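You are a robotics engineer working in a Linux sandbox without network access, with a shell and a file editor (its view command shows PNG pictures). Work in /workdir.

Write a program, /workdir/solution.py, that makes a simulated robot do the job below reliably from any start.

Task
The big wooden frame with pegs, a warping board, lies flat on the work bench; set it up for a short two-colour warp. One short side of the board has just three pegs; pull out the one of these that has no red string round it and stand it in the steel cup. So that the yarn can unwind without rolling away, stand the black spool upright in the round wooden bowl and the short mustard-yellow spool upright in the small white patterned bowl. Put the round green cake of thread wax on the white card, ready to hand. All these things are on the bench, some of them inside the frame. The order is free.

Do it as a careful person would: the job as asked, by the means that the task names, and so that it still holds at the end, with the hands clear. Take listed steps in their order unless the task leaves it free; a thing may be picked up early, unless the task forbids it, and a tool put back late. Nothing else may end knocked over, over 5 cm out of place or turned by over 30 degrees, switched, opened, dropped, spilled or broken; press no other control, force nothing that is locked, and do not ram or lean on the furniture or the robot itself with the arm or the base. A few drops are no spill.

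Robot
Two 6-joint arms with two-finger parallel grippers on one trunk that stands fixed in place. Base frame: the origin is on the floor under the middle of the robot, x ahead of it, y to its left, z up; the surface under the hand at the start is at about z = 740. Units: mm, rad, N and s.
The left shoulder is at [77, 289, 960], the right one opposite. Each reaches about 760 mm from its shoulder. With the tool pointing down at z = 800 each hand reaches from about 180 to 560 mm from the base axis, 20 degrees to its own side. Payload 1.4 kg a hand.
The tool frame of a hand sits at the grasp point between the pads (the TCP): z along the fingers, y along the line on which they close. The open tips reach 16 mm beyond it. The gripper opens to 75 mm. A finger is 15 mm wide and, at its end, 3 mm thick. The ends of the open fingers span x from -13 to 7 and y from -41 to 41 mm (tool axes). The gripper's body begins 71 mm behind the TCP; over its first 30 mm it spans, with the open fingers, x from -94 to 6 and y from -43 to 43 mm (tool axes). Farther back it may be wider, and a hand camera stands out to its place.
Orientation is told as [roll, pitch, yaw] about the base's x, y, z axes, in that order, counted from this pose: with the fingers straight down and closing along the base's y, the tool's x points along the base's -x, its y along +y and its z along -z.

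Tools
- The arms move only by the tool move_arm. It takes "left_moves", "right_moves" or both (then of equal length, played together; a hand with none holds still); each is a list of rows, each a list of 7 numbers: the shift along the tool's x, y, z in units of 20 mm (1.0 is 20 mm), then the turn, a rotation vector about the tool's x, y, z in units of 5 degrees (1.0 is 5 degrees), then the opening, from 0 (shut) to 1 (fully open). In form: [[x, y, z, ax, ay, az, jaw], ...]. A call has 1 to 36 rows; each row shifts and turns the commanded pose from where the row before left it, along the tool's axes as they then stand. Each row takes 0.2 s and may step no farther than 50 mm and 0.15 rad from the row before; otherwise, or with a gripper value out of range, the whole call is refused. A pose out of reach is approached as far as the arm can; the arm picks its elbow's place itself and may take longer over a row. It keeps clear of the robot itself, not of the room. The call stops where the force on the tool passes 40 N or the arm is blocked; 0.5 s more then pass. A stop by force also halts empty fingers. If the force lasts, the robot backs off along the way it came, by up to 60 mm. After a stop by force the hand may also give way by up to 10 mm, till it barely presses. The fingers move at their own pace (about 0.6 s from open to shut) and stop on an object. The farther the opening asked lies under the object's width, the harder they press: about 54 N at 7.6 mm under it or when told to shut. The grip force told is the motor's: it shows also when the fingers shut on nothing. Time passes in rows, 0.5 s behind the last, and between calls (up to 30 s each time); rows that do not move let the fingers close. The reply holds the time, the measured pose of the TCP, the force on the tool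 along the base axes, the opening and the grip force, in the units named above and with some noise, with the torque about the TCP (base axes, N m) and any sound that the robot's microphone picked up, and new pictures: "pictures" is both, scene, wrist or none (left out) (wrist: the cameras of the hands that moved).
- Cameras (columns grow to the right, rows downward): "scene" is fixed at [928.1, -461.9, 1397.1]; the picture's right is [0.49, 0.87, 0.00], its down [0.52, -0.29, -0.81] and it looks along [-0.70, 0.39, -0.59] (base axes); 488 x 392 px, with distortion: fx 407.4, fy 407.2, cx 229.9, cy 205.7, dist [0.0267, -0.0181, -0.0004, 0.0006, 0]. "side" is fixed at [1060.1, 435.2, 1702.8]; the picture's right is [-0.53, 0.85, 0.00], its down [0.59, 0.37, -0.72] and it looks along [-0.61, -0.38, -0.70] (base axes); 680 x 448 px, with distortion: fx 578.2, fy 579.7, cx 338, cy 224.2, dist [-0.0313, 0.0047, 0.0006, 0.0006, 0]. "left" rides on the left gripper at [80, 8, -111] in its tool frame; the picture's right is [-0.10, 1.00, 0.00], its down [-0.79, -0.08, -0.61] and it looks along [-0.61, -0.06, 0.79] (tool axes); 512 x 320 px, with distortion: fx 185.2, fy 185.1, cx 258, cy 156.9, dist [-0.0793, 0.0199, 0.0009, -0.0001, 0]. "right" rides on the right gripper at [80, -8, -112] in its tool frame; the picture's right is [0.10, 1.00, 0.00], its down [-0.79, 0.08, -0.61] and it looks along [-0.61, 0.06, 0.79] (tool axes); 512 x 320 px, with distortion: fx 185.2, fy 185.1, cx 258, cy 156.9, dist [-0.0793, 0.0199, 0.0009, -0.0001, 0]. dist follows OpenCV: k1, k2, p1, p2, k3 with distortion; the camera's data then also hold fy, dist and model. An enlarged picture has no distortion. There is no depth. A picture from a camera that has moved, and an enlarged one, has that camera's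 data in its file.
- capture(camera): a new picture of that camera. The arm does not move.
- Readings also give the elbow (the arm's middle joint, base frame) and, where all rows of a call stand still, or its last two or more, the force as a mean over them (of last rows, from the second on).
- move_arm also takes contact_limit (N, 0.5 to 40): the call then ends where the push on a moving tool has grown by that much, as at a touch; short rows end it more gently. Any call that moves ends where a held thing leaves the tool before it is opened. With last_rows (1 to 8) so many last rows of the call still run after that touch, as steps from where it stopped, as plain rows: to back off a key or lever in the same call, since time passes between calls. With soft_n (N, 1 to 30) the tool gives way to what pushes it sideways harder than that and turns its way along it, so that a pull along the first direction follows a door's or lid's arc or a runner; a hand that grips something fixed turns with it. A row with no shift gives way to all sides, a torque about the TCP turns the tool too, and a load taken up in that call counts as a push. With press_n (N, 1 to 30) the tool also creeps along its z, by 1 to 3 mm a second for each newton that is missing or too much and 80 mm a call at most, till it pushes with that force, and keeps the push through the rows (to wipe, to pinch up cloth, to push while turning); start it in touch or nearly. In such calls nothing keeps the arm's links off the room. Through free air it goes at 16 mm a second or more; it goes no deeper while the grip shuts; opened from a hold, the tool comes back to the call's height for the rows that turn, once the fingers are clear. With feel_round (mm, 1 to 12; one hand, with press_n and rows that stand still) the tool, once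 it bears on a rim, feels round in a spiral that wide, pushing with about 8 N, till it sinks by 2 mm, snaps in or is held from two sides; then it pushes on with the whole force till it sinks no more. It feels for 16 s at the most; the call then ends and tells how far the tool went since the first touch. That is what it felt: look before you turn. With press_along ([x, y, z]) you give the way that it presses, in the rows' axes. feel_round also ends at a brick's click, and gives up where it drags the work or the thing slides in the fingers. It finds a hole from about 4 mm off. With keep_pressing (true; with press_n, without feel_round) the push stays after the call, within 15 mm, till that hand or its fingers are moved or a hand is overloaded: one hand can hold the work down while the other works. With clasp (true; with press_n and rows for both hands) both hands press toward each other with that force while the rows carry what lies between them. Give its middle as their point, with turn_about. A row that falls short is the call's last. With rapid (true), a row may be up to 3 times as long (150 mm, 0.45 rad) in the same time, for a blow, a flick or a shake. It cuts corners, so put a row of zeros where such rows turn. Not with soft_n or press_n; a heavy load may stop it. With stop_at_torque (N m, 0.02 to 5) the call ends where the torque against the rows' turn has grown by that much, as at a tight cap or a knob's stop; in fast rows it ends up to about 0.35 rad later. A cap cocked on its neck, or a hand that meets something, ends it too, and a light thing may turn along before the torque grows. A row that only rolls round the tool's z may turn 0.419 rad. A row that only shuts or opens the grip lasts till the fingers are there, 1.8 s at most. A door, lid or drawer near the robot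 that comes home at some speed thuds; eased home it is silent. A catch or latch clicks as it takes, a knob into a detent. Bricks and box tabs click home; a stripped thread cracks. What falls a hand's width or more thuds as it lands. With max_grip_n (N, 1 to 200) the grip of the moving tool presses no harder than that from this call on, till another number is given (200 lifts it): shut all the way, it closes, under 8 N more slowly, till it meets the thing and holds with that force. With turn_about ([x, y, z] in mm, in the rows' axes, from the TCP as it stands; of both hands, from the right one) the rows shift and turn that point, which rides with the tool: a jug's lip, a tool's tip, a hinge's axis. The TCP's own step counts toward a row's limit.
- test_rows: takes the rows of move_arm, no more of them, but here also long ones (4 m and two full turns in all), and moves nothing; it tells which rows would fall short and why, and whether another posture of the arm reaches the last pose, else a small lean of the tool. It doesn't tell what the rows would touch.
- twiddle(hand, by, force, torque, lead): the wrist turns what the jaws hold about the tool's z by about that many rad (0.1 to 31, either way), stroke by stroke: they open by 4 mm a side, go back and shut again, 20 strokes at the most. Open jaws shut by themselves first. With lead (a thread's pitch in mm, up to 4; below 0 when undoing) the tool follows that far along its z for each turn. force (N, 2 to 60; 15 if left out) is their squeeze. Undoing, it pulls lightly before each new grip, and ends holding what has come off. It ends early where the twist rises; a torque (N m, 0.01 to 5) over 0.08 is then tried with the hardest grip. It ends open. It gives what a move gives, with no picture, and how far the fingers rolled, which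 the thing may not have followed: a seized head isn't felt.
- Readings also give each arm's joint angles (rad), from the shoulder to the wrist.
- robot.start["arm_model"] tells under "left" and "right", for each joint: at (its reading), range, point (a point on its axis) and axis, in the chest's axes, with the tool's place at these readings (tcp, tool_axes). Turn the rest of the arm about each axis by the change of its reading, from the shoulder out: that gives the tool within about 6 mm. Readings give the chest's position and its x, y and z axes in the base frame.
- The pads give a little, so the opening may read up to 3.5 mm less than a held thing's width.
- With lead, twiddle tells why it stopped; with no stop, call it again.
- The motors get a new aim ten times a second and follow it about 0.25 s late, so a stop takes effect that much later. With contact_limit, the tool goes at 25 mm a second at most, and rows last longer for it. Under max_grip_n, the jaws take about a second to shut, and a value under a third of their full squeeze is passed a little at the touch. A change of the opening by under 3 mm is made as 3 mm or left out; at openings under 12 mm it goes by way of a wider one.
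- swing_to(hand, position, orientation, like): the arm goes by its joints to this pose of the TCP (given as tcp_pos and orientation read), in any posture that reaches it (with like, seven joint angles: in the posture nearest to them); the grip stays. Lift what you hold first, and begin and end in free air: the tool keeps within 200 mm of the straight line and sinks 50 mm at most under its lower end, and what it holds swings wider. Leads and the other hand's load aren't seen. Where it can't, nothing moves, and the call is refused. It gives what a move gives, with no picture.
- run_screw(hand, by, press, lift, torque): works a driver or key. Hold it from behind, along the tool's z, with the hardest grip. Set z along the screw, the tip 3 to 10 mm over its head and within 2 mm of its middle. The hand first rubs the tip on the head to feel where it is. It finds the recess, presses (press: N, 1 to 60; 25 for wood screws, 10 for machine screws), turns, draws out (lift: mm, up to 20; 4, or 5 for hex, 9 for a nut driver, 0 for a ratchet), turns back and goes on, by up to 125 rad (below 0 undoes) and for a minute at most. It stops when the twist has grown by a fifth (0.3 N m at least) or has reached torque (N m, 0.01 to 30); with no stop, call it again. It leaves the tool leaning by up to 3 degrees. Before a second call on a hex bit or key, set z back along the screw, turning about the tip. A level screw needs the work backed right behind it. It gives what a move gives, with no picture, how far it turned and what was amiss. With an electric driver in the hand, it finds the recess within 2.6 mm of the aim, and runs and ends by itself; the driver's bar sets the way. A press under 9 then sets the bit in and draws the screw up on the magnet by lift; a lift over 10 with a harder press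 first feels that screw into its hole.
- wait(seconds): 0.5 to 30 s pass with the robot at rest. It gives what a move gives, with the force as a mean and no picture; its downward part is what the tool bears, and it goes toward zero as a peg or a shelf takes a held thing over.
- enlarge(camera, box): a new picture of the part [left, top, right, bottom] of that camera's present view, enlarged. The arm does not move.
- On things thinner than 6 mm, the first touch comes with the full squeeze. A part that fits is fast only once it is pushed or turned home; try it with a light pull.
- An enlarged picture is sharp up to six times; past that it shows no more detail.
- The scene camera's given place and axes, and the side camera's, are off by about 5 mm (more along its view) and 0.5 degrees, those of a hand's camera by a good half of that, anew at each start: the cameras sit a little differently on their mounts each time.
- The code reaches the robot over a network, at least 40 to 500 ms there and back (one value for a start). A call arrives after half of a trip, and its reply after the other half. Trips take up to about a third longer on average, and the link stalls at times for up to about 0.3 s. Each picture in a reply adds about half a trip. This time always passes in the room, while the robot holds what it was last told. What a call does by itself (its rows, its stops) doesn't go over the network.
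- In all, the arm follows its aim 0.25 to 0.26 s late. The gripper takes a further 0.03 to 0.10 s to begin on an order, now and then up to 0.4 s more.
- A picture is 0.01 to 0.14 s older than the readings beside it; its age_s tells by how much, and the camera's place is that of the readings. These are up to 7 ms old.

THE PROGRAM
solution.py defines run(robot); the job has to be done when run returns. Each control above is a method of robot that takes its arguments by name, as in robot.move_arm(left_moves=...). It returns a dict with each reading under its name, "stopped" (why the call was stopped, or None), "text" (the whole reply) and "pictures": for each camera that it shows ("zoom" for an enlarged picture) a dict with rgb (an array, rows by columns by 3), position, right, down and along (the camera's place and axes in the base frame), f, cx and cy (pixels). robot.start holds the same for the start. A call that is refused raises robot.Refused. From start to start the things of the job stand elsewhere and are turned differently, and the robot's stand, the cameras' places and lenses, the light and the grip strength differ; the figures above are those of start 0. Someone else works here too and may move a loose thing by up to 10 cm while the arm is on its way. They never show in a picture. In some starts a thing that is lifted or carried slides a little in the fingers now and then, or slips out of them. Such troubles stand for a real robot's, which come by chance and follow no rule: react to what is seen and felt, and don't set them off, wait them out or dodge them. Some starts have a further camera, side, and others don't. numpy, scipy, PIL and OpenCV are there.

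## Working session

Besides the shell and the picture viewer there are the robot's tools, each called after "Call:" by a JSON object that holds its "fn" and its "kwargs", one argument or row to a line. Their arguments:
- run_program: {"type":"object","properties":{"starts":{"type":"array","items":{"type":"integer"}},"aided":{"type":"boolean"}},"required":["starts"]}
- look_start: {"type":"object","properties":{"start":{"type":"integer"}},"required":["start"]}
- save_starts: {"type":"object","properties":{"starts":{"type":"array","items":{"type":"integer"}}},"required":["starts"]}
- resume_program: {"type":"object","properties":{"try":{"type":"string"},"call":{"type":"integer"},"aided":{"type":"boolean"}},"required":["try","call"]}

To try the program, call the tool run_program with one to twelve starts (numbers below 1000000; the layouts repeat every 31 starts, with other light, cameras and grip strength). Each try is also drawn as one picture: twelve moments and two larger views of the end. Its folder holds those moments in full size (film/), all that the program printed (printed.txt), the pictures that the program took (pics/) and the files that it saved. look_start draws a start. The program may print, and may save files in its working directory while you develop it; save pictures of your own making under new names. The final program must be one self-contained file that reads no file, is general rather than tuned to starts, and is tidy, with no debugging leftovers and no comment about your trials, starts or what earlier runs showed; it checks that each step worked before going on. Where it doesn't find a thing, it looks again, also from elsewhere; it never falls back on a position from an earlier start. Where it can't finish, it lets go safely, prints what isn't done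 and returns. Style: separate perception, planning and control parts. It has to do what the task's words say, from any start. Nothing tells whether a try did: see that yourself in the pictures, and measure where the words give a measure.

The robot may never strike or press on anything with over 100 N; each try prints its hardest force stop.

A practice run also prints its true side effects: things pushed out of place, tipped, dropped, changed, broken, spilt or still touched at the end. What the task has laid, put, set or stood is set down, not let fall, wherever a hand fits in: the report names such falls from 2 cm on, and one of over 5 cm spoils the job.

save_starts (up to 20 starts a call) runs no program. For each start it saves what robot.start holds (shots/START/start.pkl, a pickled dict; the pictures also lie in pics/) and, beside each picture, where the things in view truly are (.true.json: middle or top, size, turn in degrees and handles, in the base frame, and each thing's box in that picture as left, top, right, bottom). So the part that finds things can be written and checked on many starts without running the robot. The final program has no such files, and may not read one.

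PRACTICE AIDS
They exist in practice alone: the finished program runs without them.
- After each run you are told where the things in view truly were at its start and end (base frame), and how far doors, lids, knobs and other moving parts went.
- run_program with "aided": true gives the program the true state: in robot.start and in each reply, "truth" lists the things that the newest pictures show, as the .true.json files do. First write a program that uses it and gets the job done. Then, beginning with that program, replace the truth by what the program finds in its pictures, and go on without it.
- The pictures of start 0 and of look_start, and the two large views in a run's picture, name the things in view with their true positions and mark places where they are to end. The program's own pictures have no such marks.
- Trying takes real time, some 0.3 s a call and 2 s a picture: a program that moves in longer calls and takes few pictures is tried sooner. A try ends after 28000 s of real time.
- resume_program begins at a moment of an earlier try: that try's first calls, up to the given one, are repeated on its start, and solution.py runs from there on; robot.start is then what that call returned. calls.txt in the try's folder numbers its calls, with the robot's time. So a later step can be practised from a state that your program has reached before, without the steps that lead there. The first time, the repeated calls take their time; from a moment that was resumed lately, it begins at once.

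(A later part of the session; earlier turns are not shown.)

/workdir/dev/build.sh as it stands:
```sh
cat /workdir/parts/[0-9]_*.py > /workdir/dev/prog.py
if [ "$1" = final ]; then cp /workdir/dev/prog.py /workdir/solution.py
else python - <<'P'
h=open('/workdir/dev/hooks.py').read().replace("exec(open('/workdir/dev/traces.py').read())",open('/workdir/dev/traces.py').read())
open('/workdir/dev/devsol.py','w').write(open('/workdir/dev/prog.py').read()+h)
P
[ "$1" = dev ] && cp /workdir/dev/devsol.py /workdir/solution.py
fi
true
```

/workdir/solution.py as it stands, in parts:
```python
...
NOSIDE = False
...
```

Call:
{"fn": "run_program", "kwargs": {
  "starts": [3003,27,10,233],
  "aided": true
}}

```text
start 3003: the program ran to its end; ended at 386 s after 273 calls; force stops 0; side effects: none; picture: runs/038_start3003/film.png
truly, at the start (base frame, mm): idle peg middle [430.0, -144.0, 863.0], turned -90.0 degrees; steel cup top [410.0, 100.0, 744.0], turned -90.0 degrees; yarn spool middle [420.0, 260.0, 797.0], turned -90.0 degrees; wooden bowl top [550.0, 190.0, 747.0], turned -90.0 degrees; yarn spool middle [334.0, -346.0, 779.0], turned 85.0 degrees; patterned bowl top [438.0, -285.0, 744.0], turned 176.0 degrees; wax cake middle [470.0, 0.0, 748.0], turned -90.0 degrees; warp card middle [560.0, 70.0, 740.0], turned -86.0 degrees; steel cup middle [410.0, 100.0, 798.0], turned -90.0 degrees; wooden bowl middle [550.0, 190.0, 770.0], turned -90.0 degrees; patterned bowl middle [438.0, -285.0, 768.0], turned 176.0 degrees; warping board middle [565.0, 295.0, 776.0], turned -90.0 degrees; spare peg middle [615.0, 293.0, 753.0], turned -90.0 degrees; zero key middle [612.0, -501.0, 775.0], slid to -0.0 (shut 0.0, open 4.0); end counter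 middle [600.0, -520.0, 757.0], turned -90.0 degrees; old warp slip middle [565.0, -75.0, 740.0], its own corners [[533.0, -9.0, 740.0], [522.0, -135.0, 740.0], [597.0, -142.0, 740.0], [608.0, -15.0, 740.0]], 100% lying open
truly, at the end (base frame, mm): idle peg middle [414.0, 98.0, 832.0], turned -67.0 degrees; steel cup top [410.0, 100.0, 744.0], turned -90.0 degrees; yarn spool middle [554.0, 187.0, 803.0], turned -98.0 degrees; wooden bowl top [550.0, 190.0, 747.0], turned -90.0 degrees; yarn spool middle [439.0, -285.0, 782.0], turned 115.0 degrees; patterned bowl top [438.0, -285.0, 744.0], turned 176.0 degrees; wax cake middle [561.0, 68.0, 749.0], turned -60.0 degrees; warp card middle [558.0, 70.0, 740.0], turned -86.0 degrees; patterned bowl middle [438.0, -285.0, 768.0], turned 176.0 degrees; start ring middle [528.0, 437.0, 743.0], turned -90.0 degrees; idle peg middle [362.0, 743.0, 840.0], turned -90.0 degrees; warping board middle [564.0, 295.0, 776.0], turned -90.0 degrees; steel cup middle [410.0, 100.0, 798.0], turned -90.0 degrees; idle peg middle [431.0, 743.0, 841.0], turned -90.0 degrees; zero key middle [612.0, -501.0, 775.0], slid to -0.0 (shut 0.0, open 4.0); end counter middle [600.0, -520.0, 757.0], turned -90.0 degrees
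truly, parts that move: zero key slides from 0 (shut) to 4 (open) mm: -0 at the start, -0 to -0 on the way, -0 at the end; count key slides from 0 (shut) to 4 (open) mm: -0 at the start, -0 to -0 on the way, -0 at the end; shuttle drawer slides from 0 (shut) to 300 (open) mm: 0 at the start, 0 to 0 on the way, 0 at the end; tool drawer slides from 0 (shut) to 300 (open) mm: 0 at the start, 0 to 0 on the way, 0 at the end
Setback: the wax is not where it was.
Setback: the card calls for a new grasp.
undone [] cpu 92 calls 273 wax [ 3. -2.] t0 bla [ 4. -3.] t0 mus [1. 0.] t0 peg [ 4. -2.] t0

start 27: the program ran to its end; ended at 394 s after 240 calls; force stops 0; side effects: none; picture: runs/038_start27/film.png
truly, at the start (base frame, mm): idle peg middle [430.0, -144.0, 863.0], turned -90.0 degrees; steel cup top [410.0, 100.0, 744.0], turned -90.0 degrees; yarn spool middle [420.0, 260.0, 797.0], turned -90.0 degrees; wooden bowl top [550.0, 190.0, 747.0], turned -90.0 degrees; yarn spool middle [334.0, -346.0, 779.0], turned 85.0 degrees; patterned bowl top [438.0, -285.0, 744.0], turned 176.0 degrees; wax cake middle [470.0, 0.0, 748.0], turned -90.0 degrees; warp card middle [560.0, 70.0, 740.0], turned -86.0 degrees; steel cup middle [410.0, 100.0, 798.0], turned -90.0 degrees; patterned bowl middle [438.0, -285.0, 768.0], turned 176.0 degrees; wooden bowl middle [550.0, 190.0, 770.0], turned -90.0 degrees; zero key middle [612.0, -501.0, 775.0], slid to -0.0 (shut 0.0, open 4.0); old warp slip middle [565.0, -75.0, 740.0], its own corners [[533.0, -9.0, 740.0], [522.0, -135.0, 740.0], [597.0, -142.0, 740.0], [608.0, -15.0, 740.0]], 100% lying open; end counter middle [600.0, -520.0, 757.0], turned -90.0 degrees; count key middle [612.0, -535.0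, 775.0], slid to -0.0 (shut 0.0, open 4.0); warping board middle [565.0, 295.0, 776.0], turned -90.0 degrees
truly, at the end (base frame, mm): idle peg middle [415.0, 96.0, 832.0], turned -67.0 degrees; steel cup top [410.0, 100.0, 744.0], turned -90.0 degrees; yarn spool middle [553.0, 186.0, 803.0], turned -98.0 degrees; wooden bowl top [550.0, 190.0, 747.0], turned -90.0 degrees; yarn spool middle [439.0, -285.0, 782.0], turned 115.0 degrees; patterned bowl top [438.0, -285.0, 744.0], turned 176.0 degrees; wax cake middle [561.0, 69.0, 749.0], turned 102.0 degrees; warp card middle [559.0, 70.0, 740.0], turned -86.0 degrees; patterned bowl middle [438.0, -285.0, 768.0], turned 176.0 degrees; start ring middle [528.0, 437.0, 743.0], turned -90.0 degrees; idle peg middle [362.0, 743.0, 840.0], turned -90.0 degrees; steel cup middle [410.0, 100.0, 798.0], turned -90.0 degrees; warping board middle [564.0, 295.0, 776.0], turned -90.0 degrees; idle peg middle [431.0, 743.0, 841.0], turned -90.0 degrees; wooden bowl middle [550.0, 190.0, 770.0], turned -90.0 degrees; zero key middle [612.0, -501.0, 775.0], slid to -0.0 (shut 0.0, open 4.0)
truly, parts that move: zero key slides from 0 (shut) to 4 (open) mm: -0 at the start, -0 to -0 on the way, -0 at the end; count key slides from 0 (shut) to 4 (open) mm: -0 at the start, -0 to -0 on the way, -0 at the end; shuttle drawer slides from 0 (shut) to 300 (open) mm: 0 at the start, 0 to 0 on the way, 0 at the end; tool drawer slides from 0 (shut) to 300 (open) mm: 0 at the start, 0 to 0 on the way, 0 at the end
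Setback: the card calls for a new grasp.
Setback: the wax is not where it was.
undone [] cpu 65 calls 240 wax [ 2. -1.] t0 bla [ 3. -4.] t0 mus [1. 0.] t0 peg [ 5. -4.] t0

start 10: the program ran to its end; ended at 267 s after 185 calls; force stops 0; side effects: none; picture: runs/038_start10/film.png
truly, at the start (base frame, mm): idle peg middle [380.0, -144.0, 863.0], turned -90.0 degrees; steel cup top [360.0, 100.0, 744.0], turned -90.0 degrees; yarn spool middle [370.0, 260.0, 797.0], turned -90.0 degrees; wooden bowl top [500.0, 190.0, 747.0], turned -90.0 degrees; yarn spool middle [272.0, -310.0, 779.0], turned -71.0 degrees; patterned bowl top [395.0, -310.0, 744.0], turned 22.0 degrees; wax cake middle [420.0, 0.0, 748.0], turned -90.0 degrees; warp card middle [510.0, 70.0, 740.0], turned -86.0 degrees; steel cup middle [360.0, 100.0, 798.0], turned -90.0 degrees; patterned bowl middle [395.0, -310.0, 768.0], turned 22.0 degrees; wooden bowl middle [500.0, 190.0, 770.0], turned -90.0 degrees; warping board middle [515.0, 295.0, 776.0], turned -90.0 degrees; zero key middle [562.0, -501.0, 775.0], slid to -0.0 (shut 0.0, open 4.0); end counter middle [550.0, -520.0, 757.0], turned -90.0 degrees; count key middle [562.0, -535.0, 775.0], slid to -0.0 (shut 0.0, open 4.0); spare peg middle [565.0, 293.0, 753.0], turned -90.0 degrees
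truly, at the end (base frame, mm): idle peg middle [359.0, 103.0, 832.0], turned -67.0 degrees; steel cup top [360.0, 100.0, 744.0], turned -90.0 degrees; yarn spool middle [503.0, 189.0, 803.0], turned -97.0 degrees; wooden bowl top [500.0, 190.0, 747.0], turned -90.0 degrees; yarn spool middle [396.0, -309.0, 782.0], turned -145.0 degrees; patterned bowl top [395.0, -310.0, 744.0], turned 22.0 degrees; wax cake middle [507.0, 69.0, 749.0], turned -130.0 degrees; warp card middle [509.0, 70.0, 740.0], turned -86.0 degrees; patterned bowl middle [395.0, -310.0, 768.0], turned 22.0 degrees; start ring middle [478.0, 437.0, 743.0], turned -90.0 degrees; warping board middle [515.0, 295.0, 776.0], turned -90.0 degrees; steel cup middle [360.0, 100.0, 798.0], turned -90.0 degrees; idle peg middle [312.0, 743.0, 840.0], turned -90.0 degrees; zero key middle [562.0, -501.0, 775.0], slid to -0.0 (shut 0.0, open 4.0); spare peg middle [565.0, 353.0, 753.0], turned -90.0 degrees; end counter middle [550.0, -520.0, 757.0], turned -90.0 degrees
truly, parts that move: zero key slides from 0 (shut) to 4 (open) mm: -0 at the start, -0 to -0 on the way, -0 at the end; count key slides from 0 (shut) to 4 (open) mm: -0 at the start, -0 to -0 on the way, -0 at the end; tool drawer slides from 0 (shut) to 300 (open) mm: 0 at the start, 0 to 0 on the way, 0 at the end
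Setback: the wax is not where it was.
undone [] cpu 54 calls 185 wax [-2. -1.] t0 bla [ 3. -1.] t0 mus [1. 1.] t0 peg [-1.  3.] t0

start 233: the program ran to its end; ended at 443 s after 266 calls; force stops 0; side effects: none; picture: runs/038_start233/film.png
truly, at the start (base frame, mm): idle peg middle [430.0, -194.0, 863.0], turned -90.0 degrees; steel cup top [410.0, 50.0, 744.0], turned -90.0 degrees; yarn spool middle [420.0, 210.0, 797.0], turned -90.0 degrees; wooden bowl top [550.0, 140.0, 747.0], turned -90.0 degrees; yarn spool middle [338.0, -403.0, 779.0], turned 90.0 degrees; patterned bowl top [429.0, -419.0, 744.0], turned 89.0 degrees; wax cake middle [470.0, -50.0, 748.0], turned -90.0 degrees; warp card middle [560.0, 20.0, 740.0], turned -86.0 degrees; steel cup middle [410.0, 50.0, 798.0], turned -90.0 degrees; patterned bowl middle [429.0, -419.0, 768.0], turned 89.0 degrees; wooden bowl middle [550.0, 140.0, 770.0], turned -90.0 degrees; warping board middle [565.0, 245.0, 776.0], turned -90.0 degrees; old warp slip middle [565.0, -125.0, 740.0], its own corners [[533.0, -59.0, 740.0], [522.0, -185.0, 740.0], [597.0, -192.0, 740.0], [608.0, -65.0, 740.0]], 100% lying open; zero key middle [612.0, -551.0, 775.0], slid to -0.0 (shut 0.0, open 4.0)
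truly, at the end (base frame, mm): idle peg middle [410.0, 51.0, 832.0], turned -59.0 degrees; steel cup top [410.0, 50.0, 744.0], turned -90.0 degrees; yarn spool middle [551.0, 138.0, 803.0], turned -90.0 degrees; wooden bowl top [550.0, 140.0, 747.0], turned -90.0 degrees; yarn spool middle [429.0, -417.0, 782.0], turned 84.0 degrees; patterned bowl top [429.0, -419.0, 744.0], turned 89.0 degrees; wax cake middle [564.0, 23.0, 749.0], turned -98.0 degrees; warp card middle [561.0, 20.0, 740.0], turned -86.0 degrees; patterned bowl middle [429.0, -419.0, 768.0], turned 89.0 degrees; idle peg middle [362.0, 693.0, 840.0], turned -90.0 degrees; start ring middle [528.0, 387.0, 743.0], turned -90.0 degrees; idle peg middle [431.0, 693.0, 841.0], turned -90.0 degrees; shuttle drawer middle [436.0, 407.0, 626.0], slid to 0.0 (shut 0.0, open 300.0); warping board middle [564.0, 245.0, 776.0], turned -90.0 degrees; tool drawer middle [436.0, -268.0, 626.0], slid to 0.0 (shut 0.0, open 300.0); steel cup middle [410.0, 50.0, 798.0], turned -90.0 degrees
truly, parts that move: zero key slides from 0 (shut) to 4 (open) mm: -0 at the start, -0 to -0 on the way, -0 at the end; shuttle drawer slides from 0 (shut) to 300 (open) mm: 0 at the start, 0 to 0 on the way, 0 at the end; tool drawer slides from 0 (shut) to 300 (open) mm: 0 at the start, 0 to 0 on the way, 0 at the end; count key slides from 0 (shut) to 4 (open) mm: -0 at the start, -0 to -0 on the way, -0 at the end
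Setback: the wax is not where it was.
Setback: the card calls for a new grasp.
Setback: the mustard spool is not where it was.
undone [] cpu 87 calls 266 wax [3. 3.] t0 bla [ 1. -2.] t0 mus [0. 2.] t0 peg [0. 1.] t0
```

```bash
cd /workdir && for d in runs/038*; do echo $d; sed -n '1,/black spool/p' $d/trace.txt | grep -E "Setback|closed|load support|lowered|STOPPED|LAID|settle" | cut -c1-150; done
```

```text
runs/038_start10
[17 46s] settle [413.   -5.4 803.2] h-142 t4 off [-2.1  2.  -2.7] [ 0.5  0.6 -0.2] lag [-0.5  1.1 -0.5]
[20 46s] Setback: the wax is not where it was.
[31 66s] settle [428.6  73.4 803.5] h-67 t0 off [-0.2 -0.4 -1.5] [-0.2  0.   0.4] lag [ 1.2 -3.3  5.8]
[37 71s] lowered   off [ 0.1  0.8 -0.5] [ 0.1 -0.3 -0. ] lag [ 1.7 -1.9  4.3]
[39 74s] closed 37.5
[46 80s] load support 0.96 hold [-1.4 -0.5 19.5] tilt 1.6 open 37.5 wax [-0.8  0.8  0.4] tilt 1/0
[50 87s] settle [508.   70.5 794.7] h-112 t1 off [ 0.8 -1.5 -0.6] [-0.1 -0.1  0.1] lag [-0.7  0.9 -2.9]
[53 87s] load support 0.96 hold [ 0.2 -0.3 18.3] tilt 1.1 open 37.5 wax [-1.1  1.5  0.3] tilt 1/2
[62 97s] lowered touch [508.7  65.9 740.9] off [ 1.9 -1.3 30.6] [-0.3 -0.5  0. ] lag [ 5.9 -3.9  9.6]
runs/038_start233
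[15 56s] settle [476.2 -58.6 802.5] h-75 t9 off [ 1.1 -0.4  3.5] [-0.  -0.2  0.1] lag [ 4.4 -3.2  6.8]
[21 62s] lowered   off [-0.5  0.3  0.5] [ 0.1  0.4 -0.1] lag [-1.1 -0.4  3.3]
[23 65s] closed 36.9
[28 78s] settle [388.5 -28.6 796. ] h-44 t10 off [-1.2 -0.1 -2.2] [-0.3  0.2  0.2] lag [-0.  -0.2  0.5]
[37 90s] lowered touch [387.5 -26.6 738.7] off [-0.2  1.1 28.7] [ 0.3  0.  -0. ] lag [ 1.   1.8 10.1]
[47 103s] LAID wax axis [ 0.  0. 10.] at [387.7 -27.8 740. ] {'name': 'wax cake', 'centre': [384.0, -29.0, 748.0], 'size': [39.0, 39.0, 16.0], 'yaw': 
[52 112s] Setback: the wax is not where it was.
[63 140s] settle [399.  -38.1 801.4] h-45 t15 off [-1.2 -1.  -2. ] [-0.1  0.3 -0.4] lag [ 2.  -3.5  4.4]
[70 147s] lowered   off [-1.5 -1.  -1.2] [-0.2  0.4  0.1] lag [ 0.3 -1.2  4.8]
[72 151s] closed 37.4
[77 169s] settle [482.2 -32.4 793.7] h-66 t15 off [-0.2 -1.9 -1.1] [ 0.1 -0.1  0.3] lag [0.3 0.6 5.6]
[83 177s] lowered touch [483.9 -29.6 741. ] off [ 1.8  2.3 31. ] [ 0.3 -0.6 -0. ] lag [ 4.2  3.  10.6]
[85 182s] Setback: the card calls for a new grasp.
[96 202s] settle [468.3 -45.4 798.9] h45 t24 off [-1.8 -0.5 -2.1] [ 0.  -0.1  0.5] lag [-0.9 -2.1  3.2]
[103 210s] lowered   off [0.4 0.2 0.7] [ 0.2 -0.3  0. ] lag [1.4 1.1 8.2]
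[105 213s] closed 37.5
[110 217s] load support 0.93 hold [ 5.   0.1 17.6] tilt 4.9 open 37.5 wax [-0.9  0.1  0.6] tilt 4/5
[112 223s] settle [560.4  19.4 794.9] h30 t30 off [ 0.1 -0.8 -1.6] [-0.1  0.2 -0.2] lag [ 0.1 -1.7  4.5]
[115 223s] load support 0.95 hold [ 5.9  0.2 16.7] tilt 4.8 open 37.5 wax [-0.9 -0.   1.1] tilt 4/5
[123 234s] lowered touch [568.2  23.6 741. ] off [ 3.5  1.2 28.8] [ 0.5 -0.7 -0. ] lag [ 5.8 -0.2  9.5]
runs/038_start27
[17 50s] settle [478.8 -17.5 801.4] h-82 t15 off [-2.1  0.  -2.9] [-0.   0.4 -0. ] lag [1.5 0.5 4. ]
[24 58s] lowered   off [-1.3  0.6 -1.2] [-0.1  0.1  0.1] lag [0.9 1.1 3.6]
[26 61s] closed 37.2
[32 88s] settle [480.9 -62.5 796.3] h127 t9 off [-0.5  0.4 -2.2] [-0.2  0.   0. ] lag [ 3.7 -0.6  5. ]
[40 97s] lowered touch [482.4 -64.2 740.9] off [ 0.4 -0.1 29.1] [-0.2 -0.2 -0. ] lag [ 2.8  1.3 10.7]
[42 101s] Setback: the card calls for a new grasp.
[53 126s] settle [470.2 -53.3 800.6] h-37 t20 off [ 1.2 -0.8  2.6] [ 0.1 -0.1  0.1] lag [1.6 1.  7.4]
[56 126s] Setback: the wax is not where it was.
[67 144s] settle [449.3   3.4 800.6] h-22 t20 off [-0.4  2.  -2.2] [0.1 0.  0.3] lag [ 0.3 -1.   5.6]
[74 152s] lowered   off [0.1 0.2 0.7] [-0.  -0.2 -0.2] lag [ 2.5 -2.6  8.3]
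[76 155s] closed 37.4
[81 160s] load support 0.98 hold [ 4.3 -0.3 16.9] tilt 0.9 open 37.4 wax [-0.9  0.2  2.1] tilt 0/1
[85 168s] settle [567.   67.8 792.6] h-44 t21 off [-2.   0.7 -2.9] [0.2 0.7 0. ] lag [-2.8  0.5 -6.4]
[90 168s] load support 0.99 hold [ 3.8 -0.3 17.6] tilt 0.6 open 37.4 wax [-0.3 -0.   0.8] tilt 0/0
[102 183s] lowered touch [569.5  66.8 741.5] off [ 2.3 -0.4 31.1] [-0.3 -0.6  0.2] lag [ 4.3 -2.8  8.3]
runs/038_start3003
[16 54s] settle [464.8 -13.7 802.5] h-75 t9 off [ 0.1  0.3 -1.8] [ 0.1  0.2 -0.1] lag [1.8 0.5 6. ]
[22 58s] lowered   off [-1.   0.7  0.1] [-0.   0.3 -0.1] lag [ 0.8 -0.6  5.2]
[24 61s] closed 37.5
[30 71s] settle [370.3  16.8 795.6] h-37 t9 off [ 1.6 -1.9 -0.6] [-0.2 -0.6  0.1] lag [2.3 2.1 6.7]
[38 79s] lowered touch [368.3  20.5 739.7] off [ 0.2  1.7 29.7] [ 0.8  0.2 -0.3] lag [ 3.2  5.4 11. ]
[48 90s] LAID wax axis [ 0.  0. 10.] at [368.2  18.4 740. ] {'name': 'wax cake', 'centre': [377.0, 22.0, 748.0], 'size': [39.0, 39.0, 16.0], 'yaw': -5
[53 98s] Setback: the wax is not where it was.
[67 127s] settle [377.   12.6 802.5] h-37 t9 off [ 0.5  0.3 -1. ] [-0.   0.4 -0. ] lag [-1.1 -1.1 -5. ]
[75 134s] lowered   off [0.6 0.3 1.2] [ 0.1 -0.2 -0.2] lag [2.2 1.5 5. ]
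[77 137s] closed 37.5
[82 152s] settle [386. -64. 797.] h0 t3 off [ 0.6  0.1 -0.6] [ 0.1 -0.1  0.2] lag [-2.6 -0.1  2.4]
[89 159s] lowered touch [388.1 -62.5 741.1] off [ 1.9  1.5 29.2] [ 0.2 -0.4  0.1] lag [ 3.5  2.  10.5]
[91 163s] Setback: the card calls for a new grasp.
[105 185s] settle [364.7 -63.9 798.9] h0 t24 off [ 0.2  0.9 -2.5] [ 0.3 -0.1  0.1] lag [-0.1 -2.9  5.2]
[116 193s] lowered   off [-1.5  1.5 -1. ] [0.3 0.4 0. ] lag [1.2 0.1 4.9]
[120 196s] closed 36.8
[125 202s] load support 0.99 hold [ 1.8 -0.2 18.9] tilt 1.2 open 36.8 wax [ 1.2 -0.2  1.4] tilt 1/1
[127 207s] settle [549.5  70.1 793.2] h-44 t25 off [-0.1 -1.2 -1.3] [-0.2 -0.1  0.1] lag [-1.8  2.9  3. ]
[130 207s] load support 1.00 hold [ 2.2  0.1 18.7] tilt 0.1 open 36.8 wax [ 0.3 -0.6  1.6] tilt 0/1
[139 216s] lowered touch [556.1  63.8 741.7] off [ 1.7 -1.5 31.3] [-0.3 -0.7 -0.1] lag [ 6.3 -0.1 14.2]
```

```bash
cd /workdir && sed -n '1,/black spool/p' runs/038_start27/trace.txt | cut -c1-170 | grep -v "LAY tilts" | head -50
```

```text
[0 0s] look scene,side  cpu 2.3  sight bla,car,cup,mus,wax,whi,woo | white [ 6.8 -2.5  0. ] tilt 0/0 cup [ 6.6 -3.2 -0.5] tilt 0/0 black [ 7.1 -3.5 -0.5] tilt 0/0 musta [
[0 0s] look scene,right,left,side  cpu 1.6  sight bla,car,cup,mus,wax,whi,woo | white [ 7.2 -2.3  0. ] tilt 0/0 cup [ 7.  -2.9 -0.5] tilt 0/0 black [ 7.4 -3.7 -0.5] tilt 
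[0 0s] pegs True [1.5 8.3 0.9 1.2 9.4 9.2 1. ]
[0 0s] look scene,right,left,side  cpu 4.2  sight bla,car,cup,mus,wax,whi,woo | 
[6 0s] redness [[0.05, 0.03], [1.18, 1.08], [1.22, 0.05]]
[12 35s] travel left [250. 400. 985.] h0 t0 off [-3.2 -2.6  1.2]
[14 46s] travel right [479.3 -17.9 885. ] h-82 t15 off [ 2.3 -1.2 -0.2]
[15 46s] look right  cpu 0.1  sight car,wax | 
[17 50s] settle [478.8 -17.5 801.4] h-82 t15 off [-2.1  0.  -2.9] [-0.   0.4 -0. ] lag [1.5 0.5 4. ]
[18 50s] look right  cpu 0.1  sight car,wax | 
[20 52s] look right  cpu 0.1  sight car,wax | 
[24 58s] lowered   off [-1.3  0.6 -1.2] [-0.1  0.1  0.1] lag [0.9 1.1 3.6]
[25 58s] look right  cpu 0.1  sight car,wax | 
[26 61s] closed 37.2
[27 64s] LAY: no stance wax
[27 64s] ==== transfer ('wax',)
[29 83s] travel right [ 511.4 -102.2  870. ] h127 t9 off [-0.6 -0.3  1.9]
[30 83s] look right  cpu 0.2  sight car,peg,whi,woo | 
[32 88s] settle [480.9 -62.5 796.3] h127 t9 off [-0.5  0.4 -2.2] [-0.2  0.   0. ] lag [ 3.7 -0.6  5. ]
[33 88s] look right  cpu 0.1  sight car | 
[40 97s] lowered touch [482.4 -64.2 740.9] off [ 0.4 -0.1 29.1] [-0.2 -0.2 -0. ] lag [ 2.8  1.3 10.7]
[42 101s] Setback: the card calls for a new grasp.
[48 105s] look left,right,scene,side  cpu 0.6  sight bla,car,cup,mus,peg,wax,whi,woo | 
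[48 105s] ==== transfer ('wax',)
[50 118s] travel right [ 250. -410.  985.] h0 t0 off [-0.2  1.6  0.4]
[51 122s] travel left [457.2 -43.6 885. ] h-37 t20 off [0.5 1.6 4.7]
[52 122s] look left  cpu 0.2  sight car,mus,wax,whi | 
[53 126s] settle [470.2 -53.3 800.6] h-37 t20 off [ 1.2 -0.8  2.6] [ 0.1 -0.1  0.1] lag [1.6 1.  7.4]
[54 126s] look left  cpu 0.1  sight car | wax [ 18.4 -61.1   0.5] tilt 0/0
[56 126s] look left,scene,side  cpu 0.6  sight bla,car,cup,mus,peg,wax,whi,woo | 
[56 126s] Setback: the wax is not where it was.
[62 133s] look left,right,scene,side  cpu 0.6  sight bla,car,cup,mus,peg,wax,whi,woo | 
[62 133s] ==== transfer ('wax',)
[64 140s] travel left [434.6   9.4 885. ] h-22 t19 off [-2.8 -2.5 -6.9]
[65 140s] look left  cpu 0.2  sight car,cup,mus,peg,wax,whi | 
[67 144s] settle [449.3   3.4 800.6] h-22 t20 off [-0.4  2.  -2.2] [0.1 0.  0.3] lag [ 0.3 -1.   5.6]
[68 144s] look left  cpu 0.2  sight wax | 
[70 147s] look left  cpu 0.2  sight wax | 
[74 152s] lowered   off [0.1 0.2 0.7] [-0.  -0.2 -0.2] lag [ 2.5 -2.6  8.3]
[75 152s] look left  cpu 0.1  sight wax | 
[76 155s] closed 37.4
[78 160s] travel left [530.4 104.4 870. ] h-44 t19 off [-1.2 -1.9  2.9]
[79 160s] look left  cpu 0.2  sight car,mus,peg | 
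[81 160s] load support 0.98 hold [ 4.3 -0.3 16.9] tilt 0.9 open 37.4 wax [-0.9  0.2  2.1] tilt 0/1
[85 168s] settle [567.   67.8 792.6] h-44 t21 off [-2.   0.7 -2.9] [0.2 0.7 0. ] lag [-2.8  0.5 -6.4]
[86 168s] look left  cpu 0.1  sight  | 
[88 168s] look left,scene,side  cpu 0.4  sight bla,car,cup,mus,peg,whi,woo | 
[90 168s] load support 0.99 hold [ 3.8 -0.3 17.6] tilt 0.6 open 37.4 wax [-0.3 -0.   0.8] tilt 0/0
[92 172s] look left  cpu 0.1  sight  | 
[94 172s] look left,scene,side  cpu 0.3  sight bla,car,cup,mus,peg,whi,woo | 
```

```bash
cd /workdir && sh dev/build.sh final && cp solution.py dev/final_v4.py && wc -l solution.py && awk 'length>120' solution.py | wc -l && grep -c "NOSIDE\|_STATE\|pickle" solution.py; python -m pyflakes solution.py 2>&1 | head -5; diff dev/final_v3.py solution.py
```

```text
1851 solution.py
0
0
python3.13: No module named pyflakes
149a150
>     "gripper": ((-0.11, 0.25, -1.10), (0.13, 0.17, 0.50)),
370a372,373
> # A finger's outline as the hand's camera sees it, in the tool's axes with y counted from its inner face.
> FINGER_BORDER = np.array([[-36, 0, -27.3], [-7.2, 0, 14.1], [7.4, 0.8, 17.4], [5.8, 7.5, -12.3], [9, 21, -53]])
654c657
<     outlines = body.outlines(view.eye)
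---
>     outlines = list(body.outlines(view.eye))
838a842,858
>     def outlines(self, eye):
>         for sign in (-1, 1):
>             corners = to_world(self.pose, (FINGER_BORDER + [0, self.opening / 2, 0]) * [1, sign, 1])
>             points = np.linspace(corners[:-1], corners[1:], 25)[1::2].reshape(-1, 3)
>             tangents = np.tile(unit(np.diff(corners, axis=0)), (12, 1))
>             yield Outline("gripper", points, tangents, sign * np.cross(tangents, points - eye))
> 
>     def fit_mount(self, view):
>         """Finds where the camera truly sits on the hand, from the open fingers in its picture."""
>         stated, fits = view.pose, []
>         for ahead in (0, -6, 6):
>             view.pose = shifted(stated, ahead * stated[:3, 2])
>             refine([view], [self], {view: slack(0.003, [2, 2, 4], stated[:3, :3])}, (12, 8, 5, 3, 2))
>             fits.append((np.prod(edge_support(view, self)) - 0.003 * abs(ahead), view.pose))
>         view.pose = max([(DOUBTFUL_SUPPORT, stated), *fits], key=lambda fit: fit[0])[1]
>         self.mount = inverse(self.pose) @ view.pose
> 
928a949,951
>         for view in views:
>             if view.hand:
>                 view.hand.fit_mount(view)
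```

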